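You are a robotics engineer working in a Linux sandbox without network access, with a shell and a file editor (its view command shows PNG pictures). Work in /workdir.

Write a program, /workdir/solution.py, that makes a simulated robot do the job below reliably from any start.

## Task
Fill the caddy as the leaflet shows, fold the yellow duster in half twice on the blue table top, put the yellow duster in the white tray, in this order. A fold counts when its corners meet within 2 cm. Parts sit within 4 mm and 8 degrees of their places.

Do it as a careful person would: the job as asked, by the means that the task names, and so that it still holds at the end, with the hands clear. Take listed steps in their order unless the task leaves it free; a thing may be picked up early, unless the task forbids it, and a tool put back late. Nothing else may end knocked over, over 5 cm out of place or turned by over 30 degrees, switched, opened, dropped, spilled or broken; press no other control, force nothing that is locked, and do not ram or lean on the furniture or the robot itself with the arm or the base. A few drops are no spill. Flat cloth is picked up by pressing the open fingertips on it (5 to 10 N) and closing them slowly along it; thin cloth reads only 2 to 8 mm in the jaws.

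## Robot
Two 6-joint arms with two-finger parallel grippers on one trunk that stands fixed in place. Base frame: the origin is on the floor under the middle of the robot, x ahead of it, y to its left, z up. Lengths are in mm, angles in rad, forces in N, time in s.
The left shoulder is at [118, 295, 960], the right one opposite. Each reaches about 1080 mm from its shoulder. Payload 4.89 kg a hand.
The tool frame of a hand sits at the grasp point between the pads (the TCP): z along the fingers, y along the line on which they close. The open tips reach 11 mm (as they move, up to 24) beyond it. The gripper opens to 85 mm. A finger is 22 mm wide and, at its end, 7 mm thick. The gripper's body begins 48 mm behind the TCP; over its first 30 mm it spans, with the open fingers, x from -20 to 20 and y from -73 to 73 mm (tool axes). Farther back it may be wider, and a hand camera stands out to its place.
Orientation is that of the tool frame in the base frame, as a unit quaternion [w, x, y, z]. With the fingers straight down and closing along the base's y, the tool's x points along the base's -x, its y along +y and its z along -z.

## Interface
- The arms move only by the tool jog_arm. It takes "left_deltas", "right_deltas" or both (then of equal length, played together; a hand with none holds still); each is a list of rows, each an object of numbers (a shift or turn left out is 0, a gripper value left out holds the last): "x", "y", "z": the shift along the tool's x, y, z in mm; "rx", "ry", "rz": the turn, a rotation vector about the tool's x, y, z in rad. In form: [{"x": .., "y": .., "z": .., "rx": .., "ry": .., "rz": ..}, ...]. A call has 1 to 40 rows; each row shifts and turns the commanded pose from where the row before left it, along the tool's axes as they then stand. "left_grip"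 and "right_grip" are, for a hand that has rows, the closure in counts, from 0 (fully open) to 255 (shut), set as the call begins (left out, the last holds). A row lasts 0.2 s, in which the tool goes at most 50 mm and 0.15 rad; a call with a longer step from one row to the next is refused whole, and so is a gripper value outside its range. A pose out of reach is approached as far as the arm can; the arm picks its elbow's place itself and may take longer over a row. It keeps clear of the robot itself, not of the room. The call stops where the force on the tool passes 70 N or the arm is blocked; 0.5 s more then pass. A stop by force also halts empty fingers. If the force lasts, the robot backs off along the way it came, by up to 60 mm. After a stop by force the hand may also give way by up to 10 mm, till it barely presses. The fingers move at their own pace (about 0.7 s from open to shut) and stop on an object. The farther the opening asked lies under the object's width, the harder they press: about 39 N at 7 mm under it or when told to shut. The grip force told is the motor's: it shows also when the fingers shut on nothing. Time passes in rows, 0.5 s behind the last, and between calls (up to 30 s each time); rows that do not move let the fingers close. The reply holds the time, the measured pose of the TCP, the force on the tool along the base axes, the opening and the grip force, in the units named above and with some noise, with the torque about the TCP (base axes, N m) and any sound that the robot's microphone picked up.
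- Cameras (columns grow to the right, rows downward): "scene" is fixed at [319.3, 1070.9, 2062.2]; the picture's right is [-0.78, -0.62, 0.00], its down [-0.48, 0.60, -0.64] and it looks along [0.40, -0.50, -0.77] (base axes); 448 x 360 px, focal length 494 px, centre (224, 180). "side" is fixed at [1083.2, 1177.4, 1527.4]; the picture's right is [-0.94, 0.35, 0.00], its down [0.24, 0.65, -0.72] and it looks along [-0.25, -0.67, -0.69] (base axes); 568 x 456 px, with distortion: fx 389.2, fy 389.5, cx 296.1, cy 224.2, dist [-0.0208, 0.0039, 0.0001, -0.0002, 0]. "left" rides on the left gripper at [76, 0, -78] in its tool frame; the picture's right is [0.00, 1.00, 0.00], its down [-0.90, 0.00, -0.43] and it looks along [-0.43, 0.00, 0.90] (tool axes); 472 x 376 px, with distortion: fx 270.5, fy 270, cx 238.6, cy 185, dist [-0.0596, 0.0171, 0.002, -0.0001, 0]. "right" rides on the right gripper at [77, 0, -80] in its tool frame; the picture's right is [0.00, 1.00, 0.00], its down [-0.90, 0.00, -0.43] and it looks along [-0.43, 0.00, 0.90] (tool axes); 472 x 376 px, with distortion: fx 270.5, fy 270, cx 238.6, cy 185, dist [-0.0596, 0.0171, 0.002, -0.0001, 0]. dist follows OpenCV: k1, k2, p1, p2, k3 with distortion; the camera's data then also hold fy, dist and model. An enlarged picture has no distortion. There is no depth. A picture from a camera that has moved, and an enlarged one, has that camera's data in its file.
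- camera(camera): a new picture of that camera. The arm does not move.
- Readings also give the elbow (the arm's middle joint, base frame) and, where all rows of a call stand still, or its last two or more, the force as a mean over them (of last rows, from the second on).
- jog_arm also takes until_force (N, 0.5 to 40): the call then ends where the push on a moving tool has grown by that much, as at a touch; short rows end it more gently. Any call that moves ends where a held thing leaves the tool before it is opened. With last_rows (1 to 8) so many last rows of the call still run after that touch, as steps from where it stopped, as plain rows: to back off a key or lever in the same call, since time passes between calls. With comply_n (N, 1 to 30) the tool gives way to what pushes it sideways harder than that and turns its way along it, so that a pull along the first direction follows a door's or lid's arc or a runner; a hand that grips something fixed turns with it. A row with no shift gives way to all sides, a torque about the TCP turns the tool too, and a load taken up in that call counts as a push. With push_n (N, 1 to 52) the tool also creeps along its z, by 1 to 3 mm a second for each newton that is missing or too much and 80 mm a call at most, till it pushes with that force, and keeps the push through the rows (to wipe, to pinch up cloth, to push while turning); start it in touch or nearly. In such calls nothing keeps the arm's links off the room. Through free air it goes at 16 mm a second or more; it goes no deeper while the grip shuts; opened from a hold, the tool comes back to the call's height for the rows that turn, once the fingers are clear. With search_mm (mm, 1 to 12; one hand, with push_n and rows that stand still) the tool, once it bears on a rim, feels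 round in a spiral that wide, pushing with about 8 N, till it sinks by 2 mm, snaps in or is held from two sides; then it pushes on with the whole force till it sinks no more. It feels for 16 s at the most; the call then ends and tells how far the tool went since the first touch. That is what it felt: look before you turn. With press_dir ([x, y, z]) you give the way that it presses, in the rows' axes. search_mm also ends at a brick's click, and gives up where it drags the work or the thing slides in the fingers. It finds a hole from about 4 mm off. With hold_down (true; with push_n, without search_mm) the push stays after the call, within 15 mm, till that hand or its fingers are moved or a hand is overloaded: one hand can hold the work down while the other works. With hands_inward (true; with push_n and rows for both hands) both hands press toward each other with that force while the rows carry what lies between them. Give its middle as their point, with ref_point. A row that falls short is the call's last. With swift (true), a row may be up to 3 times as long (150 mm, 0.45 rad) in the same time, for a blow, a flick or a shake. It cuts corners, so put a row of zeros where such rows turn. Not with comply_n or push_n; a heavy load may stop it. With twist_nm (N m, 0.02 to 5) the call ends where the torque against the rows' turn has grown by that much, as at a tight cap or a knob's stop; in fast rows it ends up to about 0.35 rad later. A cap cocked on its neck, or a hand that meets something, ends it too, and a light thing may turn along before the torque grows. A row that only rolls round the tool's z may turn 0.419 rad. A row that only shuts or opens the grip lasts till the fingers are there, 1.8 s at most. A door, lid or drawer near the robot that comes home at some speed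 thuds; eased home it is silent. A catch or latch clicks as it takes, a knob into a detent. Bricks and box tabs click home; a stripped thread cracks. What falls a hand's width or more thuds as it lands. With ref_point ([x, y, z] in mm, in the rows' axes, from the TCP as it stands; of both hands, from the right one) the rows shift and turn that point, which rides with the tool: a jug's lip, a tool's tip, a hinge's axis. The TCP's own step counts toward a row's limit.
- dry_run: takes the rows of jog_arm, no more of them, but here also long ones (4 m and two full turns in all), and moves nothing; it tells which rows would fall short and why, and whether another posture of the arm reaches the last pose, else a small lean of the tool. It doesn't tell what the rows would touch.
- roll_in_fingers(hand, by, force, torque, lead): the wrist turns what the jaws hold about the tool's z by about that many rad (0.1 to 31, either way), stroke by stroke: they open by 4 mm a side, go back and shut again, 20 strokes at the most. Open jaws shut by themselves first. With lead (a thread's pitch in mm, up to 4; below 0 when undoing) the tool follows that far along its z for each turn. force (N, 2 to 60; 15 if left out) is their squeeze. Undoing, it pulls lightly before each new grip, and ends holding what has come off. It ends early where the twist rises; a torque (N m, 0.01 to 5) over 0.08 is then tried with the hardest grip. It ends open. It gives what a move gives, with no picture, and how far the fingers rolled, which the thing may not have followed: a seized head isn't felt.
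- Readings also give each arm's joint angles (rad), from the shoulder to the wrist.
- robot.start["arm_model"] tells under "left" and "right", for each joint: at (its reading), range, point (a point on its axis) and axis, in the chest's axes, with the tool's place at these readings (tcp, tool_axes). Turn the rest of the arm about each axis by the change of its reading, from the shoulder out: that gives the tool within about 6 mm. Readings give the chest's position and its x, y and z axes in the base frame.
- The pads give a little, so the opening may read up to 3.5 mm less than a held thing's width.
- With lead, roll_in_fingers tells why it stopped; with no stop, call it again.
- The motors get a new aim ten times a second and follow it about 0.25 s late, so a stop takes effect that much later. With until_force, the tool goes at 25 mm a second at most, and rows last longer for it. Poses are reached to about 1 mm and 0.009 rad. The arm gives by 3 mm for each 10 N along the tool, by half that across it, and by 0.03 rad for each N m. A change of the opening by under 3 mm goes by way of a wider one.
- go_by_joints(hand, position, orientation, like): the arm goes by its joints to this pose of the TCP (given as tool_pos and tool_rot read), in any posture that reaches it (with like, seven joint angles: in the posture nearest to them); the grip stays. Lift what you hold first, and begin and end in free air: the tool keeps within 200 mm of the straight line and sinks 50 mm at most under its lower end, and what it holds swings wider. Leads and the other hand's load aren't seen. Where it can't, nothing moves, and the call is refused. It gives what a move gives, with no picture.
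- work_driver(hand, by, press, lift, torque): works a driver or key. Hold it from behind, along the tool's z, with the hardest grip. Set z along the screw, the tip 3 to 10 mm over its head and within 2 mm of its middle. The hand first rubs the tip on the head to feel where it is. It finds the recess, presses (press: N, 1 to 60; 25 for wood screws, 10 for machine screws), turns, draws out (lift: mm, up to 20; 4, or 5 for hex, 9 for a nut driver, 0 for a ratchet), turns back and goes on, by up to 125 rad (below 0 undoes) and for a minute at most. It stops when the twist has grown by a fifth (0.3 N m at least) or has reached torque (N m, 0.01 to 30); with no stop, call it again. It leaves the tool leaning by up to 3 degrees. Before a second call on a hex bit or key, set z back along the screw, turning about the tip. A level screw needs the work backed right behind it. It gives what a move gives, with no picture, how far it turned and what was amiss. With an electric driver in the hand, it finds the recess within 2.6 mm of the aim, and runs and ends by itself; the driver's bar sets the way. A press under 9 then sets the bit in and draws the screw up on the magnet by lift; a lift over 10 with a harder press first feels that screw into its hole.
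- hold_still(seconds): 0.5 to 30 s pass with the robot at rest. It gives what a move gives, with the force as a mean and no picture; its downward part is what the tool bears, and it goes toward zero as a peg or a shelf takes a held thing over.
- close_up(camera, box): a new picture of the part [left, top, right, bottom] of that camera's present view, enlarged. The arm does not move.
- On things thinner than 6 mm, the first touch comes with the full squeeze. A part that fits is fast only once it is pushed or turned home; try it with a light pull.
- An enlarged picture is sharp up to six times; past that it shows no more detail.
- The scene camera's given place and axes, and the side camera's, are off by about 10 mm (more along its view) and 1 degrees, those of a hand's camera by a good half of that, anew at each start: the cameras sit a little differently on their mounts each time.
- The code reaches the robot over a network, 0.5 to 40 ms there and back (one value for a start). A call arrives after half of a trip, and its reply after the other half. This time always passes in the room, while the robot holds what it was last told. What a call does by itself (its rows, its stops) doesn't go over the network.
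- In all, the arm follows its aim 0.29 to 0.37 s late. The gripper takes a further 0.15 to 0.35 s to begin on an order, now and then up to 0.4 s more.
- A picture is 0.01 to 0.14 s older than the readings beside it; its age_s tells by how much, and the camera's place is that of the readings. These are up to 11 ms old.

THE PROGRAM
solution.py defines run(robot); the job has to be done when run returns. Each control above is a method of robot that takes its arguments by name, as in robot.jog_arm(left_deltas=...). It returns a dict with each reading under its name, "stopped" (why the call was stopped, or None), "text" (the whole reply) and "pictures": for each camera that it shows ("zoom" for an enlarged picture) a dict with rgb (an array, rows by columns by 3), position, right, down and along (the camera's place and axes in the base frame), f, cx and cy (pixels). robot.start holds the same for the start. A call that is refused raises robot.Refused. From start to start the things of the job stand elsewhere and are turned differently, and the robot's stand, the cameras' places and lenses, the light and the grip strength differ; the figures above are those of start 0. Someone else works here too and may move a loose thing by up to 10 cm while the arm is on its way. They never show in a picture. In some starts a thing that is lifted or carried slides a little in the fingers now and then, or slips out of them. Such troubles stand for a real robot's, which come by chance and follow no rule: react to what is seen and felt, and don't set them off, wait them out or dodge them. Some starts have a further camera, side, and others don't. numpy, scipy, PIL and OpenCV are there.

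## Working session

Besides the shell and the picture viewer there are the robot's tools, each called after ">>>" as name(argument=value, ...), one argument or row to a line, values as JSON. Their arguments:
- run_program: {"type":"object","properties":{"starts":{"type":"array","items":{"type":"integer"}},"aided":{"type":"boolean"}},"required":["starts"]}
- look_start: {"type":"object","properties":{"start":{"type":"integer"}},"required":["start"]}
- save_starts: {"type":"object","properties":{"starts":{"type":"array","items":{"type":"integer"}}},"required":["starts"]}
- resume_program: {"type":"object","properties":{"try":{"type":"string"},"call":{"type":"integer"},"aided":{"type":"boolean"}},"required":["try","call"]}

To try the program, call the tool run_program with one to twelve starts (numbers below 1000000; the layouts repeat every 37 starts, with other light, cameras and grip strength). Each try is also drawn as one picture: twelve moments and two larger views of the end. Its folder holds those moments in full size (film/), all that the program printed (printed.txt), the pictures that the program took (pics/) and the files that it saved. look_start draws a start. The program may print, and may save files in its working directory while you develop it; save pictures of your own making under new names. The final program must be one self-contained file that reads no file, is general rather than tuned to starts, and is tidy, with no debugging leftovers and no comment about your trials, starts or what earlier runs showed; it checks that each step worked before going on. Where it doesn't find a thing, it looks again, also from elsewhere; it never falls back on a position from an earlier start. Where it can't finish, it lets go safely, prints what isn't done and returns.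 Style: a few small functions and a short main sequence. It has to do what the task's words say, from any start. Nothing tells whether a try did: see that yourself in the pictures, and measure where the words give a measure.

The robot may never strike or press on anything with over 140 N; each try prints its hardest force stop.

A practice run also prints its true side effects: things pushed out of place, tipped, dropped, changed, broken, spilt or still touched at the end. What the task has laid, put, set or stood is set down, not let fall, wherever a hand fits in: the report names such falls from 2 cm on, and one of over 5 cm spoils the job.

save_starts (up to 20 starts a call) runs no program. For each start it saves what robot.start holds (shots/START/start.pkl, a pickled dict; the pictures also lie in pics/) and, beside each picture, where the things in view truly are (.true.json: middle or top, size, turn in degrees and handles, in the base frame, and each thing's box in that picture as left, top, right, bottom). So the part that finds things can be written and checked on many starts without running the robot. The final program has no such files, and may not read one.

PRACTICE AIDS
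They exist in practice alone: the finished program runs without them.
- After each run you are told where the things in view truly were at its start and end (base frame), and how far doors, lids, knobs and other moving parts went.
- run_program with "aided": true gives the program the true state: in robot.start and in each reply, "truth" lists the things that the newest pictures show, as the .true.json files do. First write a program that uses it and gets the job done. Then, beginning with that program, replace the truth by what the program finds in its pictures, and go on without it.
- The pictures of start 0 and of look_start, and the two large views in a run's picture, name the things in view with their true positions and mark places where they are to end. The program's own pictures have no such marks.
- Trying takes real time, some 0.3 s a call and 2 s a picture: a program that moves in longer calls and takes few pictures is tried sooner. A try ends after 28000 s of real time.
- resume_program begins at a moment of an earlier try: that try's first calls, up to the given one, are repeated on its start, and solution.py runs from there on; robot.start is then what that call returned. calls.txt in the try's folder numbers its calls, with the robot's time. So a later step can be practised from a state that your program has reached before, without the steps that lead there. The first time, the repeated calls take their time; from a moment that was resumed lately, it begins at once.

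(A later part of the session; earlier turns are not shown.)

```bash
cd /workdir; cat src/85_hands.py; cat lab0.py; cat exp.py; cat old/v038/exp.py
```

```text
# ---------------------------------------------------------------- hands on cloth
# A step of a hand is x, y, z of its fingertips, the bearing along which it closes, and how far its palm tips that way.
# A way is a list of steps for one or two hands, of which the first is on the cloth.

LEANS = np.radians(np.arange(-60, 61, 7.5))
BALL_RADII = np.r_[50, 55, 50, 50, np.full(14, 55), 105, 85]


def wrapped(angle):
    return (angle + np.pi) % (2 * np.pi) - np.pi


def steps_at(points, bearings, tilts=0):
    return np.c_[points, bearings + np.zeros(len(points)), tilts + np.zeros(len(points))]


def grips(room, points, directions):
    """Steps with the fingertips on whatever lies under the points, closing along these directions."""
    return steps_at(np.c_[points[:, :2], room.ground(points)], bearing(directions))


def pair(middle, angle, span):
    """The places of two hands that stand this far apart along a line."""
    return middle + np.outer((span / 2, -span / 2), heading(np.float64(angle)))


def hand_options(arm, sky, step, flip, pinching):
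    """The best poses of the hand for a step, and their costs. To pinch, it may only lean along the fingertips."""
    lean, tilt = (grid(LEANS[3:-3], [step[4]]) if pinching else grid(LEANS, [step[4], *LEANS])).T[..., None]
    out, ridge = heading(step[3]), heading(step[3] + np.pi / 2)
    fingers = np.sin(lean) * ridge - np.cos(lean) * (np.sin(tilt) * out + np.cos(tilt) * Z)
    rise = 11 * np.abs(np.sin(lean)) + np.maximum(sky.base + 3 + 16 * np.abs(np.sin(tilt)) - step[2], 0) * (not pinching)
    poses = frame(step[:3] + rise * Z, flip * ridge, fingers) @ pose(-finger_tip(0) * Z)
    costs = (lean ** 2 + (tilt - step[4]) ** 2)[:, 0]
    best = np.flatnonzero(arm.reaches(poses) & (fingers[:, 2] < -0.4))
    best = best[np.argsort(costs[best])][:80]
    best = best[sky.hand_gap(arm, poses[best], 40 if pinching else 15, 3) > -12]
    return poses[best], costs[best]


def arm_balls(arm, poses):
    """Centres of balls that fill the hand, the wrist, the forearm and the upper arm."""
    links = arm.links(poses)
    aside = -135 * arm.side * arm.wrist(at(poses), axis(poses, 2))[0]
    upper = np.stack([links[:, -1] + aside, (links[:, -1] + arm.shoulder) / 2 + aside], axis=1)
    return np.concatenate([carry(poses, [(0, 0, -45), (0, 0, -105), (55, 0, -100), (0, 0, -170)]), links, upper], axis=1)


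def stance(arms, sky, steps, flips, pinching):
    """Poses for a step of one or both hands that lean little and keep the arms apart; None if there are none."""
    options = [hand_options(arm, sky, step, flip, pinching) for arm, step, flip in zip(arms, steps, flips)]
    if not all(len(costs) for _, costs in options):
        return None
    if len(arms) == 1:
        return [options[0][0][0]]
    (first, first_costs), (second, second_costs) = options
    distances = norm(arm_balls(arms[0], first)[:, None, :, None] - arm_balls(arms[1], second)[:, None])
    gaps = np.min(distances - BALL_RADII - BALL_RADII[:, None], axis=(2, 3))
    costs = first_costs[:, None] + second_costs + (np.maximum(55 - gaps, 0) / 45) ** 2
    i, j = np.unravel_index(costs.argmin(), costs.shape)
    return [first[i], second[j]] if gaps[i, j] > 20 else None


def hand_paths(arms, sky, way):
    """Each hand's poses along the way; None if one of its steps cannot be taken."""
    way, poses = np.array(way), {}
    upright = frame(way[..., :3], heading(way[..., 3] + np.pi / 2), -Z)
    rolls = [np.unwrap(arm.roll(upright[:, k])) for k, arm in enumerate(arms)]
    flips = [np.sign(np.cos((roll.max() + roll.min()) / 2)) for roll in rolls]
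    for k in np.roll(range(len(way)), 1):
        poses[k] = stance(arms, sky, way[k], flips, k == 0)
        if poses[k] is None:
            return None
    return dict(zip(arms, np.swapaxes([poses[k] for k in range(len(way))], 0, 1)))


def strain(arm, points):
    """Grows with the lean that the hand needs to get to the points; infinite where it plainly cannot."""
    distance = norm((points - arm.shoulder)[..., :2])
    return np.where(distance < 1070, (np.maximum(distance - 880, 0) / 100) ** 2, np.inf)


def effort(arms, way):
    """How far the hands must stretch on this way, and how much the arms cross."""
    points = np.array(way)[..., :3]
    crossing = unit(points[:, 0] - points[:, -1]) @ unit(arms[-1].shoulder - arms[0].shoulder)
    return sum(strain(arm, points[:, k]).max() for k, arm in enumerate(arms)) + 8 * max(crossing.max() - 0.2, 0)


def approach(arm, T):
    return [arm.within_reach(shifted(T, 170 * Z)), shifted(T, HOVER * Z)]


def easiest(sky, choices):
    """Of choices of a cost, arms and a way: the hands' paths for the best way that they can go, and that way."""
    costs = np.array([cost + effort(arms, way) for cost, arms, way in choices])
    for k in np.argsort(costs)[:min(60, np.isfinite(costs).sum())]:
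        _, arms, way = choices[k]
        paths = hand_paths(arms, sky, way)
        if paths and can_move({arm: [*approach(arm, path[0]), *path] for arm, path in paths.items()}):
            return paths, np.array(way)
    raise Trouble("the hands cannot get to the duster")


def follow(paths, first, last=None, **options):
    return move({arm: path[first:last] for arm, path in paths.items()}, **options)


def touch_down(paths, opening, evenly=False):
    """Put the fingertips on the cloth where their paths begin; if asked, tip each hand till both of them bear alike."""
    move({arm: [*approach(arm, path[0]), shifted(path[0], 28 * Z)] for arm, path in paths.items()}, speed=220, opening=opening)
    move({arm: [shifted(path[0], 28 * Z)] for arm, path in paths.items()})
    unloaded = {arm: arm.torque for arm in paths}
    for arm, path in paths.items():
        arm.go(shifted(path[0], -12 * Z), speed=25, until_force=4)
    rows = {arm: [np.zeros(6)] * 4 for arm in paths}
    for _ in range(3 * evenly):
        jog(rows, push_n=8)
        ridges = {arm: np.cross(axis(arm.pose, 1), Z) for arm in paths}
        torques = {arm: (arm.torque - unloaded[arm]) @ ridge for arm, ridge in ridges.items()}
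        if max(map(abs, torques.values())) < 0.08:
            break
        for arm in paths:
            rows[arm] = [np.r_[0, 0, 0, 0.04 * torques[arm] * ridges[arm] @ arm.pose[:3, :3]], *rows[arm][1:]]


def pinch(paths, opening, thickness, evenly=False):
    """Press the open fingertips on the cloth, push it to under the next step, close them along it, and check on a
    short lift how much they hold."""
    touch_down(paths, opening, evenly)
    slack = {arm: (at(path[1]) - at(path[0])) * (1, 1, 0) for arm, path in paths.items()}
    if max(map(norm, slack.values())) > 8:
        jog({arm: [np.zeros(6)] * 3 + [np.r_[by @ arm.pose[:3, :3] / 3, 0, 0, 0]] * 3 for arm, by in slack.items()}, push_n=5)
    jog({arm: [np.zeros(6)] * 6 for arm in paths}, opening=0, push_n=7)
    move({arm: [shifted(arm.pose, 12 * Z)] for arm in paths}, speed=60, opening=0)
    held = [arm.opening for arm in paths]
    if not all(thickness[0] < width < thickness[1] for width in held):
        move({arm: [shifted(arm.pose, -6 * Z)] for arm in paths}, speed=60)
        let_loose(paths, opening)
        raise Trouble(f"the fingers took {held} mm of the duster")


def draw_out(paths, k):
    """Part the two hands as their step k says, but only till the cloth is taut; they then keep that span."""
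    if follow(paths, k, k + 1, speed=20, until_force=2.5):
        first, second = paths
        short = norm(at(paths[first][k]) - at(paths[second][k])) - norm(at(first.pose) - at(second.pose))
        inward = (short / 2 + 12) * unit(at(paths[second]) - at(paths[first]))
        paths[first], paths[second] = shifted(paths[first], inward), shifted(paths[second], -inward)
    follow(paths, k, k + 1)
    if not all(map(holds_cloth, paths)):
        raise Trouble("the duster slipped out of the fingers")


def holds_cloth(arm):
    return 0.6 < arm.opening < 15 and arm.readings[arm.name + "_gripper_force"] > 2


def let_loose(arms, opening, backward=False):
    """Open the hands and take them off the cloth: straight up or, from under a layer, first backward."""
    jog({arm: [np.zeros(6)] for arm in arms}, opening=opening)
    away = {arm: shifted(arm.pose, -45 * (axis(arm.pose, 2) if backward else -Z)) for arm in arms}
    move({arm: [arm.within_reach(T)] for arm, T in away.items()}, speed=60)
    lift_clear(arms)


def lift_clear(arms):
    move({arm: [arm.within_reach(shifted(arm.pose, 60 * Z + 15 * level(arm.shoulder - at(arm.pose))))] for arm in arms}, speed=150)

# ======== cloth logging
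import os, sys, json, glob
def ticket(name=''):
    for k in range(99):
        try: os.mkdir('/tmp/queue/%s%d' % (name, k)); return k
        except FileExistsError: pass
G = SimpleNamespace(room=None, arms=None, rounds=0, most=7)
def true_corners(): return np.array((_R.truth.get('yellow duster') or {}).get('own_corners') or np.zeros((4, 3)), float)
def tf(p, n=3): return str(local(G.room.table, np.asarray(p)[..., :3])[..., :n].round().astype(int).tolist()).replace(' ', '').replace('],[', ' ').replace('[[', '[').replace(']]', ']')
def state():
    C = true_corners()
    if not C.any(): return ''
    d = np.sort(norm(C[:, None] - C)[np.triu_indices(4, 1)])
    return tf(C) + (' SPREAD %d' % d[-1] if d[-1] < 90 else ' GAPS %d %d' % tuple(d[:2]) if d[1] < 70 else '')
def tip(arm): return carry(arm.pose, [finger_tip(arm.opening) * Z])[0]
def peek(arms, width=70):
    for arm in arms:
        lens = arm.lens; p = local(arm.pose @ arm.camera_in_tool, tip(arm)); size = np.array(lens['rgb'].shape[1::-1])
        m = np.array([lens['cx'], lens['cy']]) + lens['f'] * p[:2] / p[2]; half = size * min(0.999, lens["f"] * width / p[2] / size[1]) / 2
        m = np.clip(m, half, size - half); _R.close_up(camera=arm.name, box=np.r_[m - half, m + half].tolist())
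def _seen(d, arms, room, *a):
    G.room, G.arms = room, arms
    log('SEE %.2f' % d.share, d.size.round(), 'rag %d' % d.ragged, 'TRI' * bool(d.legs()), *['F%d' % t for t in range(3) if d.lies_folded(t)], state(), norm(true_corners() - np.roll(true_corners(), 1, 0)).round().astype(int) if d.share > 0.58 else '')
    G.rounds += 1
    if G.rounds >= G.most: raise _Enough()
def _easy(r, sky, ch):
    p, w = r
    if G.room: log(' way', sys._getframe(2).f_code.co_name, ''.join(a.name[0] for a in p), tf(w[0], 2), tf(w[-1], 2), 'lean', [[int(np.degrees(np.arccos(min(1, -q[k][2, 2])))) for k in (0, -1)] for q in p.values()])
if 'OFFLINE' not in os.environ:
    _after('see_duster', _seen); _after('easiest', _easy)
    _after('pinch', lambda r, paths, *a, **k: (log(' w', *['%.1f/%d' % (a.opening, a.readings[a.name + '_gripper_force']) for a in paths])))
    _after('can_move', lambda r, p: r or log(' dry run says no'))
    _after('draw_out', lambda r, paths, k: log(' span %d' % norm(np.subtract(*map(tip, paths)))))
    _after('find_tray', lambda r, arm, room, sky: log(' tray', tf(at(room.tray)), 'corners in it', local(room.tray, true_corners())[:, :2].round().astype(int).tolist()))
def true_parts():
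    for part in PARTS:
        t = _R.truth.get(part.name); h = part.shape.height
        part.pose = t and pose(t['centre'], np.radians(t['yaw'] + 90) * Z) @ pose(turn=(t['tilt'] > 45) * np.pi / 2 * X) @ pose(-h / 2 * Z)
def clear_parts(arm, room):
    spots = [room.table @ pose((-260 + 55 * (k % 5), 440 + 60 * (k // 5), 0) if arm.side > 0 else (170 + 60 * (k // 5), -250 - 60 * (k % 5), 0)) for k in range(7)]
    for part in sorted([p for p in PARTS if p.pose is not None], key=lambda p: -middle_of(p)[2]):
        if local(room.table, middle_of(part))[1] > 205: continue
        c = middle_of(part); low = part.pose[2, 2] < 0.7
        hold = frame(c * [1, 1, 0] + (760 + 4 if low else c[2] + part.shape.height / 2 - 2) * Z, axis(part.pose, 2) if low else axis(part.pose, 0), -Z)
        if abs(arm.roll(hold)) > 1.6: hold = hold @ pose(turn=np.pi * Z)
        sky = Skyline(room, PARTS); travel(arm, sky, shifted(hold, 70 * Z), opening=68, speed=240); arm.go(hold); arm.grip(0); part.pose = None
        goal = shifted(hold, (at(spots.pop(0)) - c) * [1, 1, 0])
        try:
            arm.go(arm.within_reach(shifted(hold, 170 * Z)), shifted(goal, 170 * Z), shifted(goal, 12 * Z), speed=240)
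            arm.go(shifted(goal, -12 * Z), speed=25, until_force=3)
        except Trouble: pass
        arm.grip(68); arm.go(shifted(arm.pose, 150 * Z), speed=240)
def cloth_room(robot):
    readings = dict(robot.start); arms = [Arm(robot, name, readings) for name in ("left", "right")]
    table = find_table(robot, arms); arms = sorted(arms, key=lambda arm: norm(arm.shoulder - at(table)))
    park(arms[1]); room = explore(arms[0], table); true_parts(); clear_parts(arms[0], room)
    G.room, G.arms = room, arms
    pickle.dump((arms[0].name, arms[0].mount_error, arms[0].balance, {k: v for k, v in room.__dict__.items() if k not in ('chart', 'fine')}, robot.start['arm_model'], robot.start['pictures'], {k: v for k, v in robot.start.items() if k not in ('pictures', 'truth', 'text')}), open('state.pkl', 'wb'))
    return arms, room
def resumed_room(robot, d):
    name, me, bal, rd, _, pics, st = pickle.load(open('/workdir/runs/%s/state.pkl' % d, 'rb'))
    now = robot.start; robot.start = dict(st, pictures=pics); readings = dict(robot.start)
    arms = sorted([Arm(robot, n, readings) for n in ('left', 'right')], key=lambda a: a.name != name)
    readings.update({k: v for k, v in now.items() if k != 'pictures'})
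    arms[0].mount_error, arms[0].balance = me, bal; room = Room(rd['table']); room.__dict__.update(rd)
    room.duster = room.duster * False; room.bay = find_bay(room); G.room, G.arms = room, arms
    return arms, room

_MOST = 2
def look_at_truth(arm): _R.camera(camera=arm.name); return true_corners()
def strip_way(arms, room, sky, C, insets=(23, 23), tilt=0.5, z=12):
    """C: true corners, bottom pair first (0,1), top pair (2,3); 0 goes with 3"""
    e = unit((C[0] + C[3] - C[1] - C[2]) * (1, 1, 0)); inward = np.cross(Z, e); inward *= np.sign(inward @ axis(room.bay, 0))
    a = C.mean(axis=0); b = a + 165 * inward
    start = grips(room, np.array([b - insets[1] * inward, a + insets[0] * inward]), e)
    way = laying(start, 165 * 1.02 - sum(insets), room.bay, arms[0].side, [(-55, DUSTER / 2 + 25, 0), (-55, 50, 0), (10, 36, tilt / 2), (165, z, tilt)])
    return easiest(sky, [(0, arms, way)])[0], e
def offsets(tag, arms, order, hang=False):
    C = look_at_truth(arms[0]); P = np.array([tip(a) for a in arms]); f = axis(G.room.bay, 0); v = np.cross(Z, f); M = P.mean(axis=0)
    fm = lambda x: ','.join('%d' % round(y) for y in x[order] - x.mean())
    lat = (C - M) @ v
    log(' ', tag, 'long', fm(-C[:, 2] if hang else -C @ f), 'out', fm(np.sign(lat.mean()) * lat), 'z', fm(C @ f) if hang else (C[order, 2] - 740).round().astype(int), 'S%d' % norm(C[:, None] - C).max(),
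        'span %d' % norm(P[0] - P[1]), 'T %.1f' % ((arms[1].force - arms[0].force) @ unit(P[0] - P[1]) / 2), *['w%.1f/%d' % (a.opening, a.readings[a.name + '_gripper_force']) for a in arms], 'tilt', *['%d' % np.degrees(np.arcsin(-axis(a.pose, 2) @ f)) for a in arms])
def still(arms, n): return {a: [np.zeros(6)] * n for a in arms}
def gather(arms, to=20):
    jog(still(arms, 5), opening=to, push_n=7)
    move({a: [shifted(a.pose, 3.5 * Z)] for a in arms}, speed=60)
    jog(still(arms, 1), opening=0)
def tray_try(arm, room, sky, order, inset, opening):
    C = look_at_truth(arm); O = C.mean(axis=0); bay = room.bay
    out = unit(-axis(bay, 0) + np.sign(local(bay, O)[1]) * axis(bay, 1)); tipx = O + out * (C @ out - O @ out).max()
    start, choices = grips(room, tipx[None] - inset * out, out), []
    leg = min(opening / 2, inset) - 4; hang = 238 - inset - opening / 2; end = 119 - inset - opening / 2 + 12
    for lane in room.tray @ pose((4 - TRAY_HEIGHT) * Z, np.outer(np.arange(1, 8, 2) * np.pi / 4, Z)):
        turn = wrapped(bearing(axis(lane, 0)) - bearing(out))
        down = [steps_at(carry(lane, [(x, 0, z)]), bearing(out) + turn, t) for x, z, t in ((-250, hang + 45, 0), (-230, hang, 0), (-170, hang * 0.75, 0), (-100, hang * 0.55, 0.1), (end - 60, 55, 0.3), (end, 14, 0.5))]
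        way = [start, start + (0, 0, 60, 0, 0), start + np.r_[-80 * out[:2], hang + 45, 0, 0], *down]
        choices.append((0.3 * abs(turn) + 20 * np.mean(sky.top(carry(lane, grid(np.linspace(-260, -170, 5), [-50, 0, 50], [0])), 10) > sky.base + 30), [arm], way))
    paths, way = easiest(sky, choices); where = lambda tag: (look_at_truth(arm), log(' ', tag, state(), tf(tip(arm)), 'w%.1f' % arm.opening))
    touch_down(paths, opening, inset > opening / 2); where('down')
    jog(still([arm], 6), opening=0, push_n=7); arm.go(shifted(arm.pose, 12 * Z), speed=60, opening=0); where('pinched')
    follow(paths, 1, 4, speed=150); where('hanging'); follow(paths, 4, speed=100); where('laid')
    let_loose([arm], 22, backward=True)
    look(arm, room.table, at(room.tray), (-60, 0, 400), sky=sky); log('in tray', state(), local(room.tray, true_corners())[:, :2].round().astype(int).tolist())
def _run(robot):
    arms, room = resumed_room(robot, '041_start7'); arm = arms[0]; sky = Skyline(room, PARTS)
    k = ticket(); C = look_at_truth(arm); log('variant', k)
    paths, e = strip_way(arms, room, sky, C, (23, 23), 0.4, 10)
    def lag(tag):
        D = (look_at_truth(arm) - C) @ e * (-1, 1, 1, -1)
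        log(' ', tag, 'B in %.0f %.0f A in %.0f %.0f LAG %.1f' % (*D, (D[2:].sum() - D[:2].sum()) / 2), *['w%.1f F%.0f' % (a.opening, a.force[2]) for a in arms], tf([tip(a) for a in arms]))
    touch_down(paths, (76, 45, 45)[k % 3], True)
    if k % 3 == 1:
        jog(still(arms, 4), opening=20, push_n=7); lag('seed'); peek(arms[1:], 60)
        move({a: [shifted(a.pose, 8 * Z)] for a in arms}); jog(still(arms, 1), opening=74)
        for a in arms: a.go(shifted(a.pose, -30 * Z), speed=25, until_force=4)
        jog(still(arms, 3), push_n=8); peek(arms[1:], 60)
    gather(arms); lag('shut'); peek(arms, 60)
    start = np.array([tip(a) for a in arms]); n = np.cross(unit(start[0] - start[1]), Z); under = (C - start.mean(axis=0)) @ n > 0; top = np.arange(4) > 1
    order = [np.flatnonzero(q)[0] for q in (top & under, ~top & under, ~top & ~under, top & ~under)]
    follow(paths, 1, 7, speed=130); follow(paths, 7, speed=80); offsets('laid', arms, order)
    if not all(map(holds_cloth, arms)): return
    let_loose(arms, 22, backward=True); park(arms[1])
    slide(arm, room, sky, *room.bay @ pose(np.outer((140, 200), X))); go_to_look(arm, room.table, carry(room.bay, [130 * X])[0], (0, 0, 400), sky=sky)
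    tray_try(arm, room, sky, order, *((52, 70), (22, 70), (16, 56))[k % 3])

_MOST = 4
ASIDE, HINT, OPEN = 0, 0, (70, 70)
def where(tag, paths):
    arm = next(iter(paths)); _R.camera(camera=arm.name)
    log('  ' + tag, state(), 'tips', tf([tip(a) for a in paths]))
def closed_side(room, duster):
    middles = (duster.corners + np.roll(duster.corners, 1, axis=0)) / 2
    k = np.argmax(middles @ G.closed)
    return middles[k], level(middles[k] - middles[k - 2])
def tray_lanes(room, offset=0): return room.tray @ pose((4 - TRAY_HEIGHT) * Z, np.outer(np.arange(4) * np.pi / 2 + offset, Z))
def blocked(room, sky, points): return np.mean(~room.on(points, 'table') | (sky.top(points, 10) > sky.base + 12))
INTO = ((-95, 72, 0.1), (-16, 52, 0.14), (52, 12, 0.2))
def carry_in(paths, sky, opening=48):
    pinch(paths, sky, opening, SEVERAL_LAYERS); where('pinched', paths)
    follow(paths, 1, -2, speed=90); where('at rim', paths)
    follow(paths, -2, speed=90); where('laid', paths)
    let_loose(paths, 22, backward=True)
def tray_turned(arms, room, sky, duster):
    _, out = closed_side(room, duster); choices, stands = [], []
    for lane in tray_lanes(room):
        stand = lane @ pose((-215, 0, -4)); turn = wrapped(bearing(axis(lane, 0)) - bearing(out)); mid = duster.corners.mean(axis=0)
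        way = [steps_at((mid + t * (at(stand) - mid))[None] * (1, 1, 0) + sky.base * Z, bearing(out) + np.pi / 2 + s * turn) for t, s in ((0, 0), (0.15, 0.5), (0.3, 1), (1, 1))]
        choices.append((norm(at(stand) - mid) / 100 + 20 * blocked(room, sky, carry(stand, grid(np.linspace(-84, 84, 7), np.linspace(-84, 84, 7), [0]))), arms[:1], way)); stands.append(stand)
    paths, way = easiest(sky, choices); arm = arms[0]; G.stand = stand = min(stands, key=lambda s: norm(at(s) - way[-1, 0, :3]))
    touch_down(paths, sky, FULLY_OPEN); dz = (at(arm.pose) - at(paths[arm][0]))[2]
    P = paths[arm]; arm.go(*[shifted(T, (at(P[0])[2] - at(T)[2] + dz) * Z) for T in P[1:]], speed=60, push_n=3)
    let_loose([arm], FULLY_OPEN)
    duster = see_duster(arms, room, sky, at(stand), 8); G.closed = axis(stand, 0); middle, out = closed_side(room, duster)
    start = grips(room, middle[None] - 19 * out, out) + (0, 0, 0, 0, 0.14); lane = stand @ pose((215, 0, 4)); turn = wrapped(bearing(axis(lane, 0)) - bearing(out))
    way = [start, start + (0, 0, 60, 0, 0)] + [steps_at(carry(lane, [(x, 0, z)]), bearing(out) + turn, tilt) for x, z, tilt in INTO]
    carry_in(easiest(sky, [(0, arms[:1], way)])[0], sky)
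def tray_corner(arms, room, sky, duster):
    k = np.argmin(norm(duster.corners - true_corners().mean(axis=0))); out = level(duster.corners[k] - duster.corners[k - 2])
    start, choices = grips(room, duster.corners[[k]] - 28 * out, out) + (0, 0, 0, 0, 0.14), []
    for lane in tray_lanes(room, np.pi / 4):
        turn = wrapped(bearing(axis(lane, 0)) - bearing(out))
        down = [steps_at(carry(lane, [(x, 0, z)]), bearing(out) + turn, tilt) for x, z, tilt in ((-270, 250, 0), (-260, 205, 0), (-190, 150, 0), (-110, 110, 0.07), (0, 70, 0.14), (80, 12, 0.2))]
        way = [start, start + (0, 0, 60, 0, 0), start + np.r_[-80 * out[:2], 250, 0, 0], *down]
        choices.append((0.3 * abs(turn) + 20 * blocked(room, sky, carry(lane, grid(np.linspace(-290, -170, 5), [-40, 0, 40], [0]))), arms[:1], way))
    carry_in(easiest(sky, choices)[0], sky)
def tray_trailer(arms, room, sky, duster):
    f1 = axis(room.bay, 1) * np.sign((duster.middle - true_corners().mean(axis=0)) @ axis(room.bay, 1))
    if f1 @ (at(room.tray) - duster.middle) > 0: G.closed = f1; log('F1 leads')
    middle, out = closed_side(room, duster); start, choices = grips(room, middle[None] - 19 * out, out) + (0, 0, 0, 0, 0.14), []
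    for lane in tray_lanes(room):
        a, d = start[0, :3] - 95 * out, carry(lane, [(-215, 0, -4)])[0]; reach = 0.4 * norm(d - a)
        b, c = a + reach * out, d - reach * axis(lane, 0); t = np.linspace(0, 1, 9)[1:, None]
        tail = (1 - t) ** 3 * a + 3 * t * (1 - t) * ((1 - t) * b + t * c) + t ** 3 * d
        ahead = level((1 - t) ** 2 * (b - a) + 2 * t * (1 - t) * (c - b) + t ** 2 * (d - c))
        angles = np.unwrap(np.r_[start[0, 3], bearing(ahead)])[1:]
        curve = steps_at(tail + 80 * ahead + Z * np.minimum(35 + 50 * t, 72), angles, 0.14)[:, None]
        way = [start, start + (0, 0, 30, 0, 0), *curve] + [steps_at(carry(lane, [(x, 0, z)]), angles[-1], tilt) for x, z, tilt in INTO]
        choices.append((np.abs(np.diff(angles)).max() + norm(d - a) / 100 + 20 * blocked(room, sky, np.r_[tail, tail + 60 * ahead]), arms[:1], way))
    carry_in(easiest(sky, choices)[0], sky)
def _run(robot):
    global HINT, OPEN
    arms, room = cloth_room(robot)
    k = ticket(arms[0].name); G.most = 17; j = k + (arms[0].side < 0)
    OPEN, tray = ((70, 70), (52, 56))[j % 2], (tray_turned, tray_corner, tray_trailer)[k % 3]
    HINT = 3 * arms[0].side
    log('variant', k, OPEN, tray.__name__)
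    room.duster[:], room.bay = False, find_bay(room); near = carry(room.bay, [DUSTER / 2 * X])[0]; made = 0; G.closed = axis(room.bay, 0); patted = False
    for n in range(15):
        sky = Skyline(room, PARTS)
        try:
            duster = see_duster(arms, room, sky, near, 2 + 3 * made)
            if made == 0 and not patted and duster.share > 0.97 and duster.ragged < 22:
                pat_corners(arms[0], room, sky, duster); patted = True
            elif made == 0 and not duster.lies_folded(0):
                if n > 7: return
                patted = False; spread_out(arms, room, sky, duster)
            elif made < 2:
                fold(arms, room, sky, duster); made += 1
            else:
                find_tray(arms[0], room, sky); tray(arms, room, sky, duster); see_duster(arms, room, sky, at(room.tray), 12); find_tray(arms[0], room, sky); return
        except Trouble as trouble:
            print(trouble)
            with suppress(Trouble): put_down(arms, room, sky)
```

```bash
cd /workdir; cat src/87_lanes.py src/88_outline.py src/99_main.py dev.py mk.sh; cat src/20_arm.py
```

```text
# ---------------------------------------------------------------- where to lay cloth
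# A lane is a pose on the table along whose x axis the hands draw the cloth that trails behind them.
# A profile lists for each step the x and z in the lane, and how far the palms tip forward.

DUSTER = 328
FROM_A_CORNER = [(-220, 460, 0), (-90, 395, 0), (45, 295, 0), (165, 155, 0), (222, 10, 0)]
FROM_THE_DIAGONAL = [(-290, 255, 0), (-290, 235, 0), (-220, 190, 0), (-108, 100, 0), (0, 10, 0)]
INTO_THE_TRAY = [(-270, 245, 0), (-260, 195, 0), (-190, 145, 0), (-110, 105, 0.1), (0, 65, 0.3), (79, 12, 0.55)]


def as_a_fold(end, tilt):
    """The profile that lets the doubled duster hang free in front of the table, and draws it over the edge."""
    return [(-55, DUSTER / 2 + 25, 0), (-55, 50, 0), (10, 36, tilt / 2), (end, 12, tilt)]


def as_a_sheet(end):
    """The profile that draws the open duster over the table's edge, and then strokes its held edge forward."""
    return [(-55, DUSTER + 5, 0), (-55, 50, 0), (10, 40, 0), (end - 50, 33, 0), (end, 8, 0), (end + 20, 5, 0), (end + 40, 36, 0)]


def find_bay(room):
    """The lane from the table's front edge, near the board, in which the open duster finds room."""
    points = room.chart.points
    bad = 2 * room.on(points, "board") + 3 * room.on(points, "tray") + 4 * ~room.on(points, "table")
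    bad = ndimage.gaussian_filter(bad + 10.0 * (room.on(points, "caddy") | room.clutter), 3)
    patch = grid(np.linspace(30, DUSTER + 20, 12), np.linspace(-1, 1, 61) * (DUSTER / 2 + 10), [0])
    poses = room.table @ pose(grid([-TABLE_HALF[0]], np.arange(-400, 400, 4), [0]))
    costs = room.chart.read(bad, carry(poses, patch)).mean(axis=1) + norm(at(poses) - at(room.board)) / 2000
    return poses[costs.argmin()]


def diagonal(room, side):
    """The lane through the middle of the bay that heads for its far corner on this side."""
    return room.bay @ pose((DUSTER / 2 + 22) * X, side * np.pi / 4 * Z)


def stops_of(lane, profile):
    return carry(lane, np.insert(np.array(profile)[:, :2], 1, 0, axis=1))


def trailing(start, lane):
    """The two ways on which one hand lifts the cloth by a corner, turns that corner ahead and lays it out behind."""
    stops, turn = stops_of(lane, FROM_A_CORNER), wrapped(bearing(axis(lane, 1)) - start[0, 3])
    lift = [start, np.c_[start[:, :2], stops[0, 2] - 100, start[:, 3:]]]
    return [lift + [steps_at(stop[None], start[:, 3] + by) for stop in stops] for by in (turn, turn - 2 * np.pi * np.sign(turn))]


def laying(start, span, lane, side, profile):
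    """The way on which two hands lift the cloth, part to this span, turn square to the lane and follow the profile."""
    middle, line = start[:, :3].mean(axis=0), bearing(start[0, :3] - start[1, :3])
    stops, turn = stops_of(lane, profile), wrapped(bearing(side * axis(lane, 1)) - line)
    top, closing = np.r_[middle[:2], stops[0, 2]], start[:, 3]
    way = [start + (0, 0, rise, 0, 0) for rise in (0, 60, top[2] - middle[2])]
    way += [steps_at(pair(top + t * (stops[0] - top), line + t * turn, span), closing + t * turn) for t in (0, 0.5)]
    forward = heading(closing + turn) @ axis(lane, 0)
    return np.array(way + [steps_at(pair(stop, line + turn, span), closing + turn, tilt * forward)
                           for stop, (_, _, tilt) in zip(stops, profile)])


# ---------------------------------------------------------------- seeing the duster

class Duster:
    """What the duster's outline tells: its sharp tips, the four-cornered shape nearest to it, and how it is folded."""

    def __init__(self, outline):
        self.outline, self.middle = outline, outline.mean(axis=0)
        self.share = cv2.contourArea(np.float32(outline[:, :2])) / DUSTER ** 2
        back, ahead = (np.array([unit(np.roll(outline, way * k, axis=0) - outline) for k in (6, 18)]) for way in (1, -1))
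        angles = np.arctan2(np.cross(ahead, back)[..., 2], dot(ahead, back)) % (2 * np.pi)
        blunt = (0.7, 0.3) @ angles
        tips = (blunt == ndimage.minimum_filter1d(blunt, 31, mode="wrap")) & (blunt < 2.6)
        self.tips, self.bluntness = outline[tips], np.maximum(blunt[tips] - 1.8, 0)
        self.outward = -unit(back[1] + ahead[1])[tips]
        self.corners = self.four_corners()
        self.sides = norm(np.roll(self.corners, -1, axis=0) - self.corners)
        rim = np.concatenate([spaced(a, b, 1.5) for a, b in zip(self.corners, np.roll(self.corners, -1, axis=0))])
        self.cuts = cKDTree(outline).query(self.corners)[0]
        self.ragged = max(cKDTree(rim).query(outline)[0].max(), self.cuts.max())

    def four_corners(self):
        """Where the lines meet that fit the middles of the outline's four sides."""
        middle, size, angle = cv2.minAreaRect(np.float32(self.outline[:, :2]))
        self.size = np.sort(size)
        T = pose(np.r_[middle, self.middle[2]], np.radians(angle) * Z)
        own, lines = local(T, self.outline) / np.r_[size, 2] * 2, []
        for normal in (-Y, X, Y, -X):
            side = self.outline[own @ normal > 1.3 * np.abs(own @ np.cross(Z, normal)), :2]
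            dx, dy, x, y = cv2.fitLine(np.float32(side), cv2.DIST_L1, 0, 0.01, 0.01).ravel() if len(side) > 1 else np.zeros(4)
            lines.append(np.cross((x, y, 1), (x + dx, y + dy, 1.0)))
        crossings = np.cross(np.roll(lines, 1, axis=0), lines)
        if np.abs(crossings[:, 2]).min() < 0.7:
            return box(T, np.divide(size, 2), 0)[[0, 4, 6, 2]]
        return crossings / crossings[:, 2:] * (1, 1, self.middle[2])

    def legs(self):
        """If the duster lies folded on its diagonal: each end of that fold, its width, and the corner to which its edge runs."""
        hull = self.outline[cv2.convexHull(np.float32(self.outline[:, :2]), returnPoints=False)[:, 0]]
        ends = max(permutations(hull, 2), key=lambda ends: norm(ends[0] - ends[1]))
        legs = []
        for end, other in permutations(ends) if norm(ends[0] - ends[1]) > 390 and 0.42 < self.share < 0.62 else ():
            rays = self.outline - end
            edge = unit(min(rays[np.abs(norm(rays) - DUSTER) < 40], key=lambda ray: unit(ray) @ (other - end)))
            length = (rays @ edge)[norm(np.cross(rays, edge)) < 5].max()
            if edge @ unit(other - end) < 0.87:
                near = rays[norm(rays) < 45]
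                legs.append((end, norm(near[:, None] - near).max(), end + length * edge))
        return legs

    def square(self, opens):
        """The pose of the duster's middle, with its x axis along the diagonal from the corner that lies this way."""
        k = np.argmax(self.corners @ opens)
        return frame(self.corners.mean(axis=0), self.corners[k - 2] - self.corners[k], Z)

    def lies_folded(self, times):
        """Whether the outline is that of the duster folded in half so many times, with its corners together."""
        wanted = DUSTER / np.array(((1, 1), (2, 1), (2, 2))[times])
        return self.ragged < 14 and np.all(self.size < wanted * 1.04 + 5) and np.all(np.sort(self.sides)[::2] > wanted - 12)


def see_duster(arms, room, sky, near, height=2):
    """The duster as it shows from right above. Where it is not near the spot, the table is searched."""
    park(arms[1])
    chart = Chart(shifted(room.table, height * Z), TABLE_HALF + 10, 1)
    for spot in (near, *carry(room.table, grid([-100], [-350, 0, 350], [0]))):
        yellow, width = np.zeros(chart.shape), None
        for _ in range(2):
            go_to_look(arms[0], room.table, spot - 45 * axis(room.table, 0), (15, 0, 470), sky=sky)
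            view = snap(arms[0], spot if width else None, width)
            share, seen = chart.share([view], duster_pixels)
            yellow = np.where(seen > 0.9, share, yellow)
            patch = next(blobs(yellow > 0.5), None)
            if patch is None:
                break
            spot = chart.points[patch].mean(axis=0)
            width = 2 * norm(chart.points[patch] - spot).max() + 40
        else:
            cells = max(cv2.findContours(np.uint8(patch), cv2.RETR_EXTERNAL, cv2.CHAIN_APPROX_NONE)[0], key=len)[:, 0]
            return Duster(ndimage.gaussian_filter1d(chart.points[cells[:, 1], cells[:, 0]], 1, axis=0, mode="wrap"))
    raise Trouble("the duster was not found")


def run(robot):
    readings = dict(robot.start)
    arms = [Arm(robot, name, readings) for name in ("left", "right")]
    table = find_table(robot, arms)
    main, helper = sorted(arms, key=lambda arm: norm(arm.shoulder - at(table)))
    park(helper)
    room = explore(main, table)
    fill_caddy(main, room)


# ======== development harness (not part of the final program)
import pickle, time, traceback, builtins, functools
_run = run
np.set_printoptions(suppress=True, precision=1, linewidth=200)
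def _offline(r): return type(r).__name__ == 'Replay'
class _Rec:
    def __init__(s, robot):
        s.robot, s.Refused, s.start, s.calls, s.truth, s.t = robot, robot.Refused, robot.start, [], {}, 0
        s.f = open('rec.pkl', 'wb') if not _offline(robot) else None
        s.keep('start', {}, robot.start)
    def keep(s, name, k, r):
        s.calls.append(name); s.t = r.get('time_s', s.t)
        for t in r.get('truth') or []:
            o = s.truth.get(t['name']); c = lambda t: np.array(t.get('centre', t.get('top')), float)
            if o and norm(c(t) - c(o)) > 4 and t['name'] != _HELD[0] and _L and 'duster' not in t['name']: log('  moved', t['name'], c(t) - c(o), t.get('tilt'))
            s.truth[t['name']] = t
        if r.get('stopped') and 'as much as was asked' not in r['stopped'] and _L: log('  stop:', r['stopped'][:110])
        if s.f:
            r = dict(r, text=r.get('text', '')[:300] if r.get('stopped') or k.get('search_mm') else ''); r['truth'] = [{q: t.get(q) for q in ('name', 'centre', 'top', 'yaw', 'tilt', 'own_corners', 'lies_open', 'top_z') if q in t} for t in r.get('truth') or []]; k = {q: (len(v) if q.endswith('deltas') else v) for q, v in k.items()}; r['pictures'] = {n: dict(p, rgb=None) for n, p in (r.get('pictures') or {}).items()}
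            pickle.dump((name, k, r), s.f); s.f.flush()
    def __getattr__(s, name):
        def call(**k):
            try: r = getattr(s.robot, name)(**k)
            except s.Refused as e:
                s.keep(name, k, {'refused': str(e)}); raise
            s.keep(name, k, r); return r
        return call
_R = None; _L = None; _HELD = [None]
def log(*a):
    _L.write('%5.0f #%d ' % (_R.t, len(_R.calls) - 1) + ' '.join(('%.2f' % x) if isinstance(x, float) else str(x) for x in a) + '\n'); _L.flush()
_TROUBLES = [0]
class _Enough(BaseException): pass
def print(*a):
    log('!!', *a); _TROUBLES[0] += 1
    if _TROUBLES[0] >= _MOST and not _offline(_R.robot): raise _Enough()
_MOST = 4
def _err(part, T=None):
    T = part.pose if T is None else T; t = _R.truth.get(part.name)
    if T is None or not t: return '-'
    c = carry(T, [[0, 0, part.shape.height / 2]])[0]; tilt = np.degrees(np.arccos(np.clip(T[2, 2], -1, 1)))
    return '%s/%.0f(%d)' % (c - t['centre'] if norm(c - t['centre']) > 1.8 else 'ok', tilt, t['tilt'])
def _after(name, f):
    g = globals()[name]
    @functools.wraps(g)
    def h(*a, **k):
        r = g(*a, **k); f(r, *a, **k); return r
    globals()[name] = h
_after('explore', lambda r, arm, t: log('room', at(r.table), np.degrees(bearing(axis(r.table, 0))), 'caddy', at(r.caddy) - _R.truth.get('track care caddy', {}).get('centre', 0), 'mount', at(arm.mount_error)))
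_after('survey', lambda r, *a, **k: log('survey', *[p.name.replace('wheel ', '')[:4] + ':' + _err(p) for p in PARTS if not p.placed and (p.pose is None or not _R.truth.get(p.name) or norm(middle_of(p) - _R.truth[p.name]['centre']) > 4)]))
_after('inspect', lambda r, arm, room, p: log('inspect', p.name, len(r), _err(p)))
_after('plan_transfer', lambda r, *a: (not r or r.cost > 4) and log('plan', *([r.cost, 'tilts', int(np.degrees(np.arccos(min(1, -(r.start @ r.hold)[2, 2])))), int(np.degrees(np.arccos(min(1, -(r.goal @ r.hold)[2, 2])))), 'open', r.pick_opening, r.place_opening] if r else [None])))
_after('pick', lambda r, arm, room, p, *a: _HELD.__setitem__(0, p.name))
_c = [None]
def _tc(r, room, views, *a):
    if not r and len(views) > 2 or (_c[0] is not None and room.caddy is not _c[0]): log('caddy', r, len(views), at(room.caddy) - _R.truth.get('track care caddy', {}).get('centre', 0))
    _c[0] = room.caddy
_after('track_caddy', _tc)
_after('lower', lambda r, arm, t: at(arm.pose)[2] - at(t)[2] > 3 and log('lowered', at(arm.pose)[2] - at(t)[2]))
_after('seen_hold', lambda r, arm, p, hold: (r is not hold or not _err(p, arm.pose @ np.linalg.inv(r)).startswith('ok')) and log('hold', step_between(r, hold) * [1, 1, 1, 57, 57, 57] if r is not hold else 'kept', 'true', _err(p, arm.pose @ np.linalg.inv(r))))
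_after('seen_seated', lambda r, arm, room, p: log('seated', r, _err(p)))
_after('put_aside', lambda r, arm, room, p, *a: log('aside', p.name, r))
def run(robot):
    global _R, _L
    _L = open('log.txt' if not _offline(robot) else '/tmp/replay_log.txt', 'w'); _R = _Rec(robot)
    try: _run(_R)
    except _Enough: pass
    except Exception:
        log(traceback.format_exc()[-900:])
        if _offline(robot): raise
    log('end, cpu', time.process_time()); _L.close(); _R.f and _R.f.close()
#!/bin/bash
cd /workdir; cat "$@" > solution.py; python3 -m py_compile solution.py
# ---------------------------------------------------------------- arms

UPPER_ARM, FOREARM, WRIST_OFFSET, WRIST_LINK, TOOL_LENGTH = 425, 392, 134, 100, 242
REACH = 803
MOST_ROLL = 2.95
FULLY_OPEN = 85


def finger_tip(opening):
    """How far the fingers reach beyond the TCP."""
    return 24 - 13 * (opening / FULLY_OPEN) ** 2.7


def finger_points(opening):
    """Points on the skin of the two fingers and their links (2 x n x 3), in the tool frame."""
    tip, pad = finger_tip(opening), opening / 2
    cuts = np.array([(tip, pad, pad + 7, 11), (tip - 7, pad, pad + 13, 11), (tip - 37, pad, pad + 17, 11),
                     (tip - 47, 0.8 * pad + 2, pad + 31, 19), (-48, 0, 52 + 0.5 * pad, 20), (-90, 0, 63 + 0.2 * pad, 20)])
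    cuts = np.concatenate([np.linspace(a, b, n) for a, b, n in zip(cuts, cuts[1:], (2, 5, 3, 4, 4))])
    across, along = np.array([(a, b) for a, b in grid([-1, -0.5, 0, 0.5, 1], [0, 0.33, 0.67, 1]) if abs(a) == 1 or b % 1 == 0]).T
    z, inner, outer, half = cuts.T[..., None]
    finger = np.stack(np.broadcast_arrays(half * across, inner + along * (outer - inner), z), axis=-1).reshape(-1, 3)
    return np.array([finger, finger * [1, -1, 1]])


HAND_BODY = np.concatenate([
    grid(np.linspace(66, 98, 3), [-14, 0, 14], [-118, -100, -80]),
    grid([-54, -36, 40], [-17, 0, 17], [-124, -103, -82]),
    [np.r_[40 * heading(a)[:2], z] for a, z in grid(np.arange(12) * np.pi / 6, np.arange(-230, -90, 19))]])


class Arm:
    """One arm: its latest readings, its kinematics and its hand camera."""

    def __init__(self, robot, name, readings):
        self.robot, self.name, self.readings = robot, name, readings
        self.side = 1 if name == "left" else -1
        self.shoulder = np.array(robot.start["arm_model"][name]["point"][0]) + robot.start["chest position"]
        self.lens = lens = robot.start["pictures"][name]
        self.camera_in_tool = np.linalg.inv(self.pose) @ frame(lens["position"], lens["right"], lens["along"])
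        self.mount_error, self.balance = np.eye(4), None

    @property
    def pose(self):
        return pose(self.readings[self.name + "_tool_pos"],
                    Rotation.from_quat(np.roll(self.readings[self.name + "_tool_rot"], -1)).as_rotvec())

    @property
    def opening(self):
        return self.readings[self.name + "_grip_width"]

    @property
    def holds(self):
        return self.readings[self.name + "_gripper_force"] > 10 and self.opening > 0.3

    @property
    def force(self):
        return np.array(self.readings[self.name + "_ft_force"])

    @property
    def torque(self):
        return np.array(self.readings[self.name + "_ft_torque"])

    def wrist(self, tcp, z):
        """Normal of the arm's plane, direction of the last wrist link, and that link's inner end."""
        centre = tcp - TOOL_LENGTH * z - self.shoulder
        swing = bearing(centre) + self.side * np.arcsin(np.minimum(1, WRIST_OFFSET / norm(centre[..., :2])))
        normal = heading(swing + np.pi / 2)
        link = unit(np.cross(z, normal))
        return normal, link, centre - WRIST_LINK * link + self.side * WRIST_OFFSET * normal

    def roll(self, T):
        _, link, _ = self.wrist(at(T), axis(T, 2))
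        return np.arctan2(dot(axis(T, 2), np.cross(link, axis(T, 0))), -dot(link, axis(T, 0)))

    def rolled(self, tcp, z, roll):
        """The tool pose with this position, finger direction and angle of the last joint."""
        _, link, _ = self.wrist(tcp, z)
        return frame(tcp, np.sin(roll)[..., None] * np.cross(z, link) - np.cos(roll)[..., None] * link, z)

    def reaches(self, T):
        normal, _, inner = self.wrist(at(T), axis(T, 2))
        outward = dot(inner, np.cross(normal, Z))
        return (norm(inner) < REACH) & (outward > 120) & (np.abs(self.roll(T)) < MOST_ROLL)

    def links(self, T):
        """Centres of balls of about 50 mm radius that fill the wrist and the forearm."""
        normal, link, inner = self.wrist(at(T), axis(T, 2))
        span = np.minimum(norm(inner), UPPER_ARM + FOREARM - 1)[..., None]
        ahead = (UPPER_ARM ** 2 - FOREARM ** 2 + span ** 2) / (2 * span)
        elbow = ahead * unit(inner) + np.sqrt(UPPER_ARM ** 2 - ahead ** 2) * np.cross(unit(inner), normal)
        joint = inner - self.side * WRIST_OFFSET * normal
        balls = [joint + s * link for s in (0, 50, 100)] + [inner + self.side * s * normal for s in (-80, -35, 15)]
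        balls += [inner + t * (elbow - inner) for t in np.linspace(0.12, 1, 8)]
        return np.stack(balls, axis=-2) + self.shoulder

    def between(self, A, B, count):
        """Poses from A to B on a straight line, with the last joint turning evenly within its range."""
        t = np.arange(1, count + 1) / count
        blend = lambda a, b: a + np.multiply.outer(t, b - a)
        return self.rolled(blend(at(A), at(B)), unit(blend(axis(A, 2), axis(B, 2))), blend(self.roll(A), self.roll(B)))

    def rows_needed(self, A, B, speed):
        turns = Rotation.from_matrix(np.r_[[A], self.between(A, B, 20)][:, :3, :3])
        fastest = 20 * (turns[:-1].inv() * turns[1:]).magnitude().max()
        return int(max(norm(at(B) - at(A)) / (0.2 * speed), fastest / 0.135)) + 1

    def within_reach(self, T):
        """The pose, drawn toward the shoulder as far as it takes to reach it."""
        poses = shifted(T, np.outer(np.arange(0, 200, 5), level(self.shoulder - at(T))))
        return poses[np.argmax(self.reaches(poses))]

    def go(self, *path, **options):
        return move({self: path}, **options)

    def settle_at(self, T, **options):
        """Go to T and trim away what is left of the error."""
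        for _ in range(3):
            self.go(T, **options)
            error = step_between(self.pose, T)
            if norm(error[:3]) < 0.6 and norm(error[3:]) < 0.007:
                break

    def grip(self, opening, **options):
        jog({self: [np.zeros(6)] * options.pop("rows", 1)}, opening=opening, **options)


def as_deltas(rows, first=0):
    """Up to 40 rows of each arm, in the form that the robot takes."""
    return {arm.name + "_deltas": [dict(zip(("x", "y", "z", "rx", "ry", "rz"), map(float, step)))
                                   for step in steps[first:first + 40]] for arm, steps in rows.items()}


def jog(rows, opening=None, **options):
    """Play rows of steps on one or both arms. True if the call ended at a touch that was asked for."""
    first = next(iter(rows))
    for start in range(0, len(rows[first]), 40):
        grips = {arm.name + "_grip": int(np.clip(255 - 3 * opening, 0, 255)) for arm in rows} if opening is not None else {}
        try:
            first.readings.update(first.robot.jog_arm(**as_deltas(rows, start), **(grips if start == 0 else {}), **options))
        except first.robot.Refused as refusal:
            raise Trouble(f"a move was refused: {refusal}")
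        stop = first.readings["stopped"]
        if stop and "as much as was asked" not in stop and ("search_mm" not in options or "left the tool" in stop):
            raise Trouble(f"a move {stop}")
        if stop:
            return True
    return False


def rows_along(paths, speed=None):
    """Rows that take one or both arms through equally many poses in step: at this speed, or else three to a pose."""
    trail = {arm: [arm.pose] for arm in paths}
    for goals in zip(*paths.values()):
        count = max(arm.rows_needed(trail[arm][-1], goal, speed) for arm, goal in zip(paths, goals)) if speed else 3
        for arm, goal in zip(paths, goals):
            trail[arm] += list(arm.between(trail[arm][-1], goal, count))
    return {arm: [step_between(A, B) for A, B in zip(poses, poses[1:])] for arm, poses in trail.items()}


def move(paths, speed=200, **options):
    rows = rows_along(paths, speed)
    if "until_force" not in options:
        rows = {arm: r + [np.zeros(6)] for arm, r in rows.items()}
    touched = jog(rows, **options)
    if not touched and any(norm(at(arm.pose) - at(path[-1])) > 20 for arm, path in paths.items()):
        raise Trouble("a move fell short")
    return touched


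def can_move(paths):
    """Whether the robot's own dry run finds the paths free."""
    robot = next(iter(paths)).robot
    try:
        return "fall short" not in robot.dry_run(**as_deltas(rows_along(paths)))["text"]
    except robot.Refused:
        return False
```

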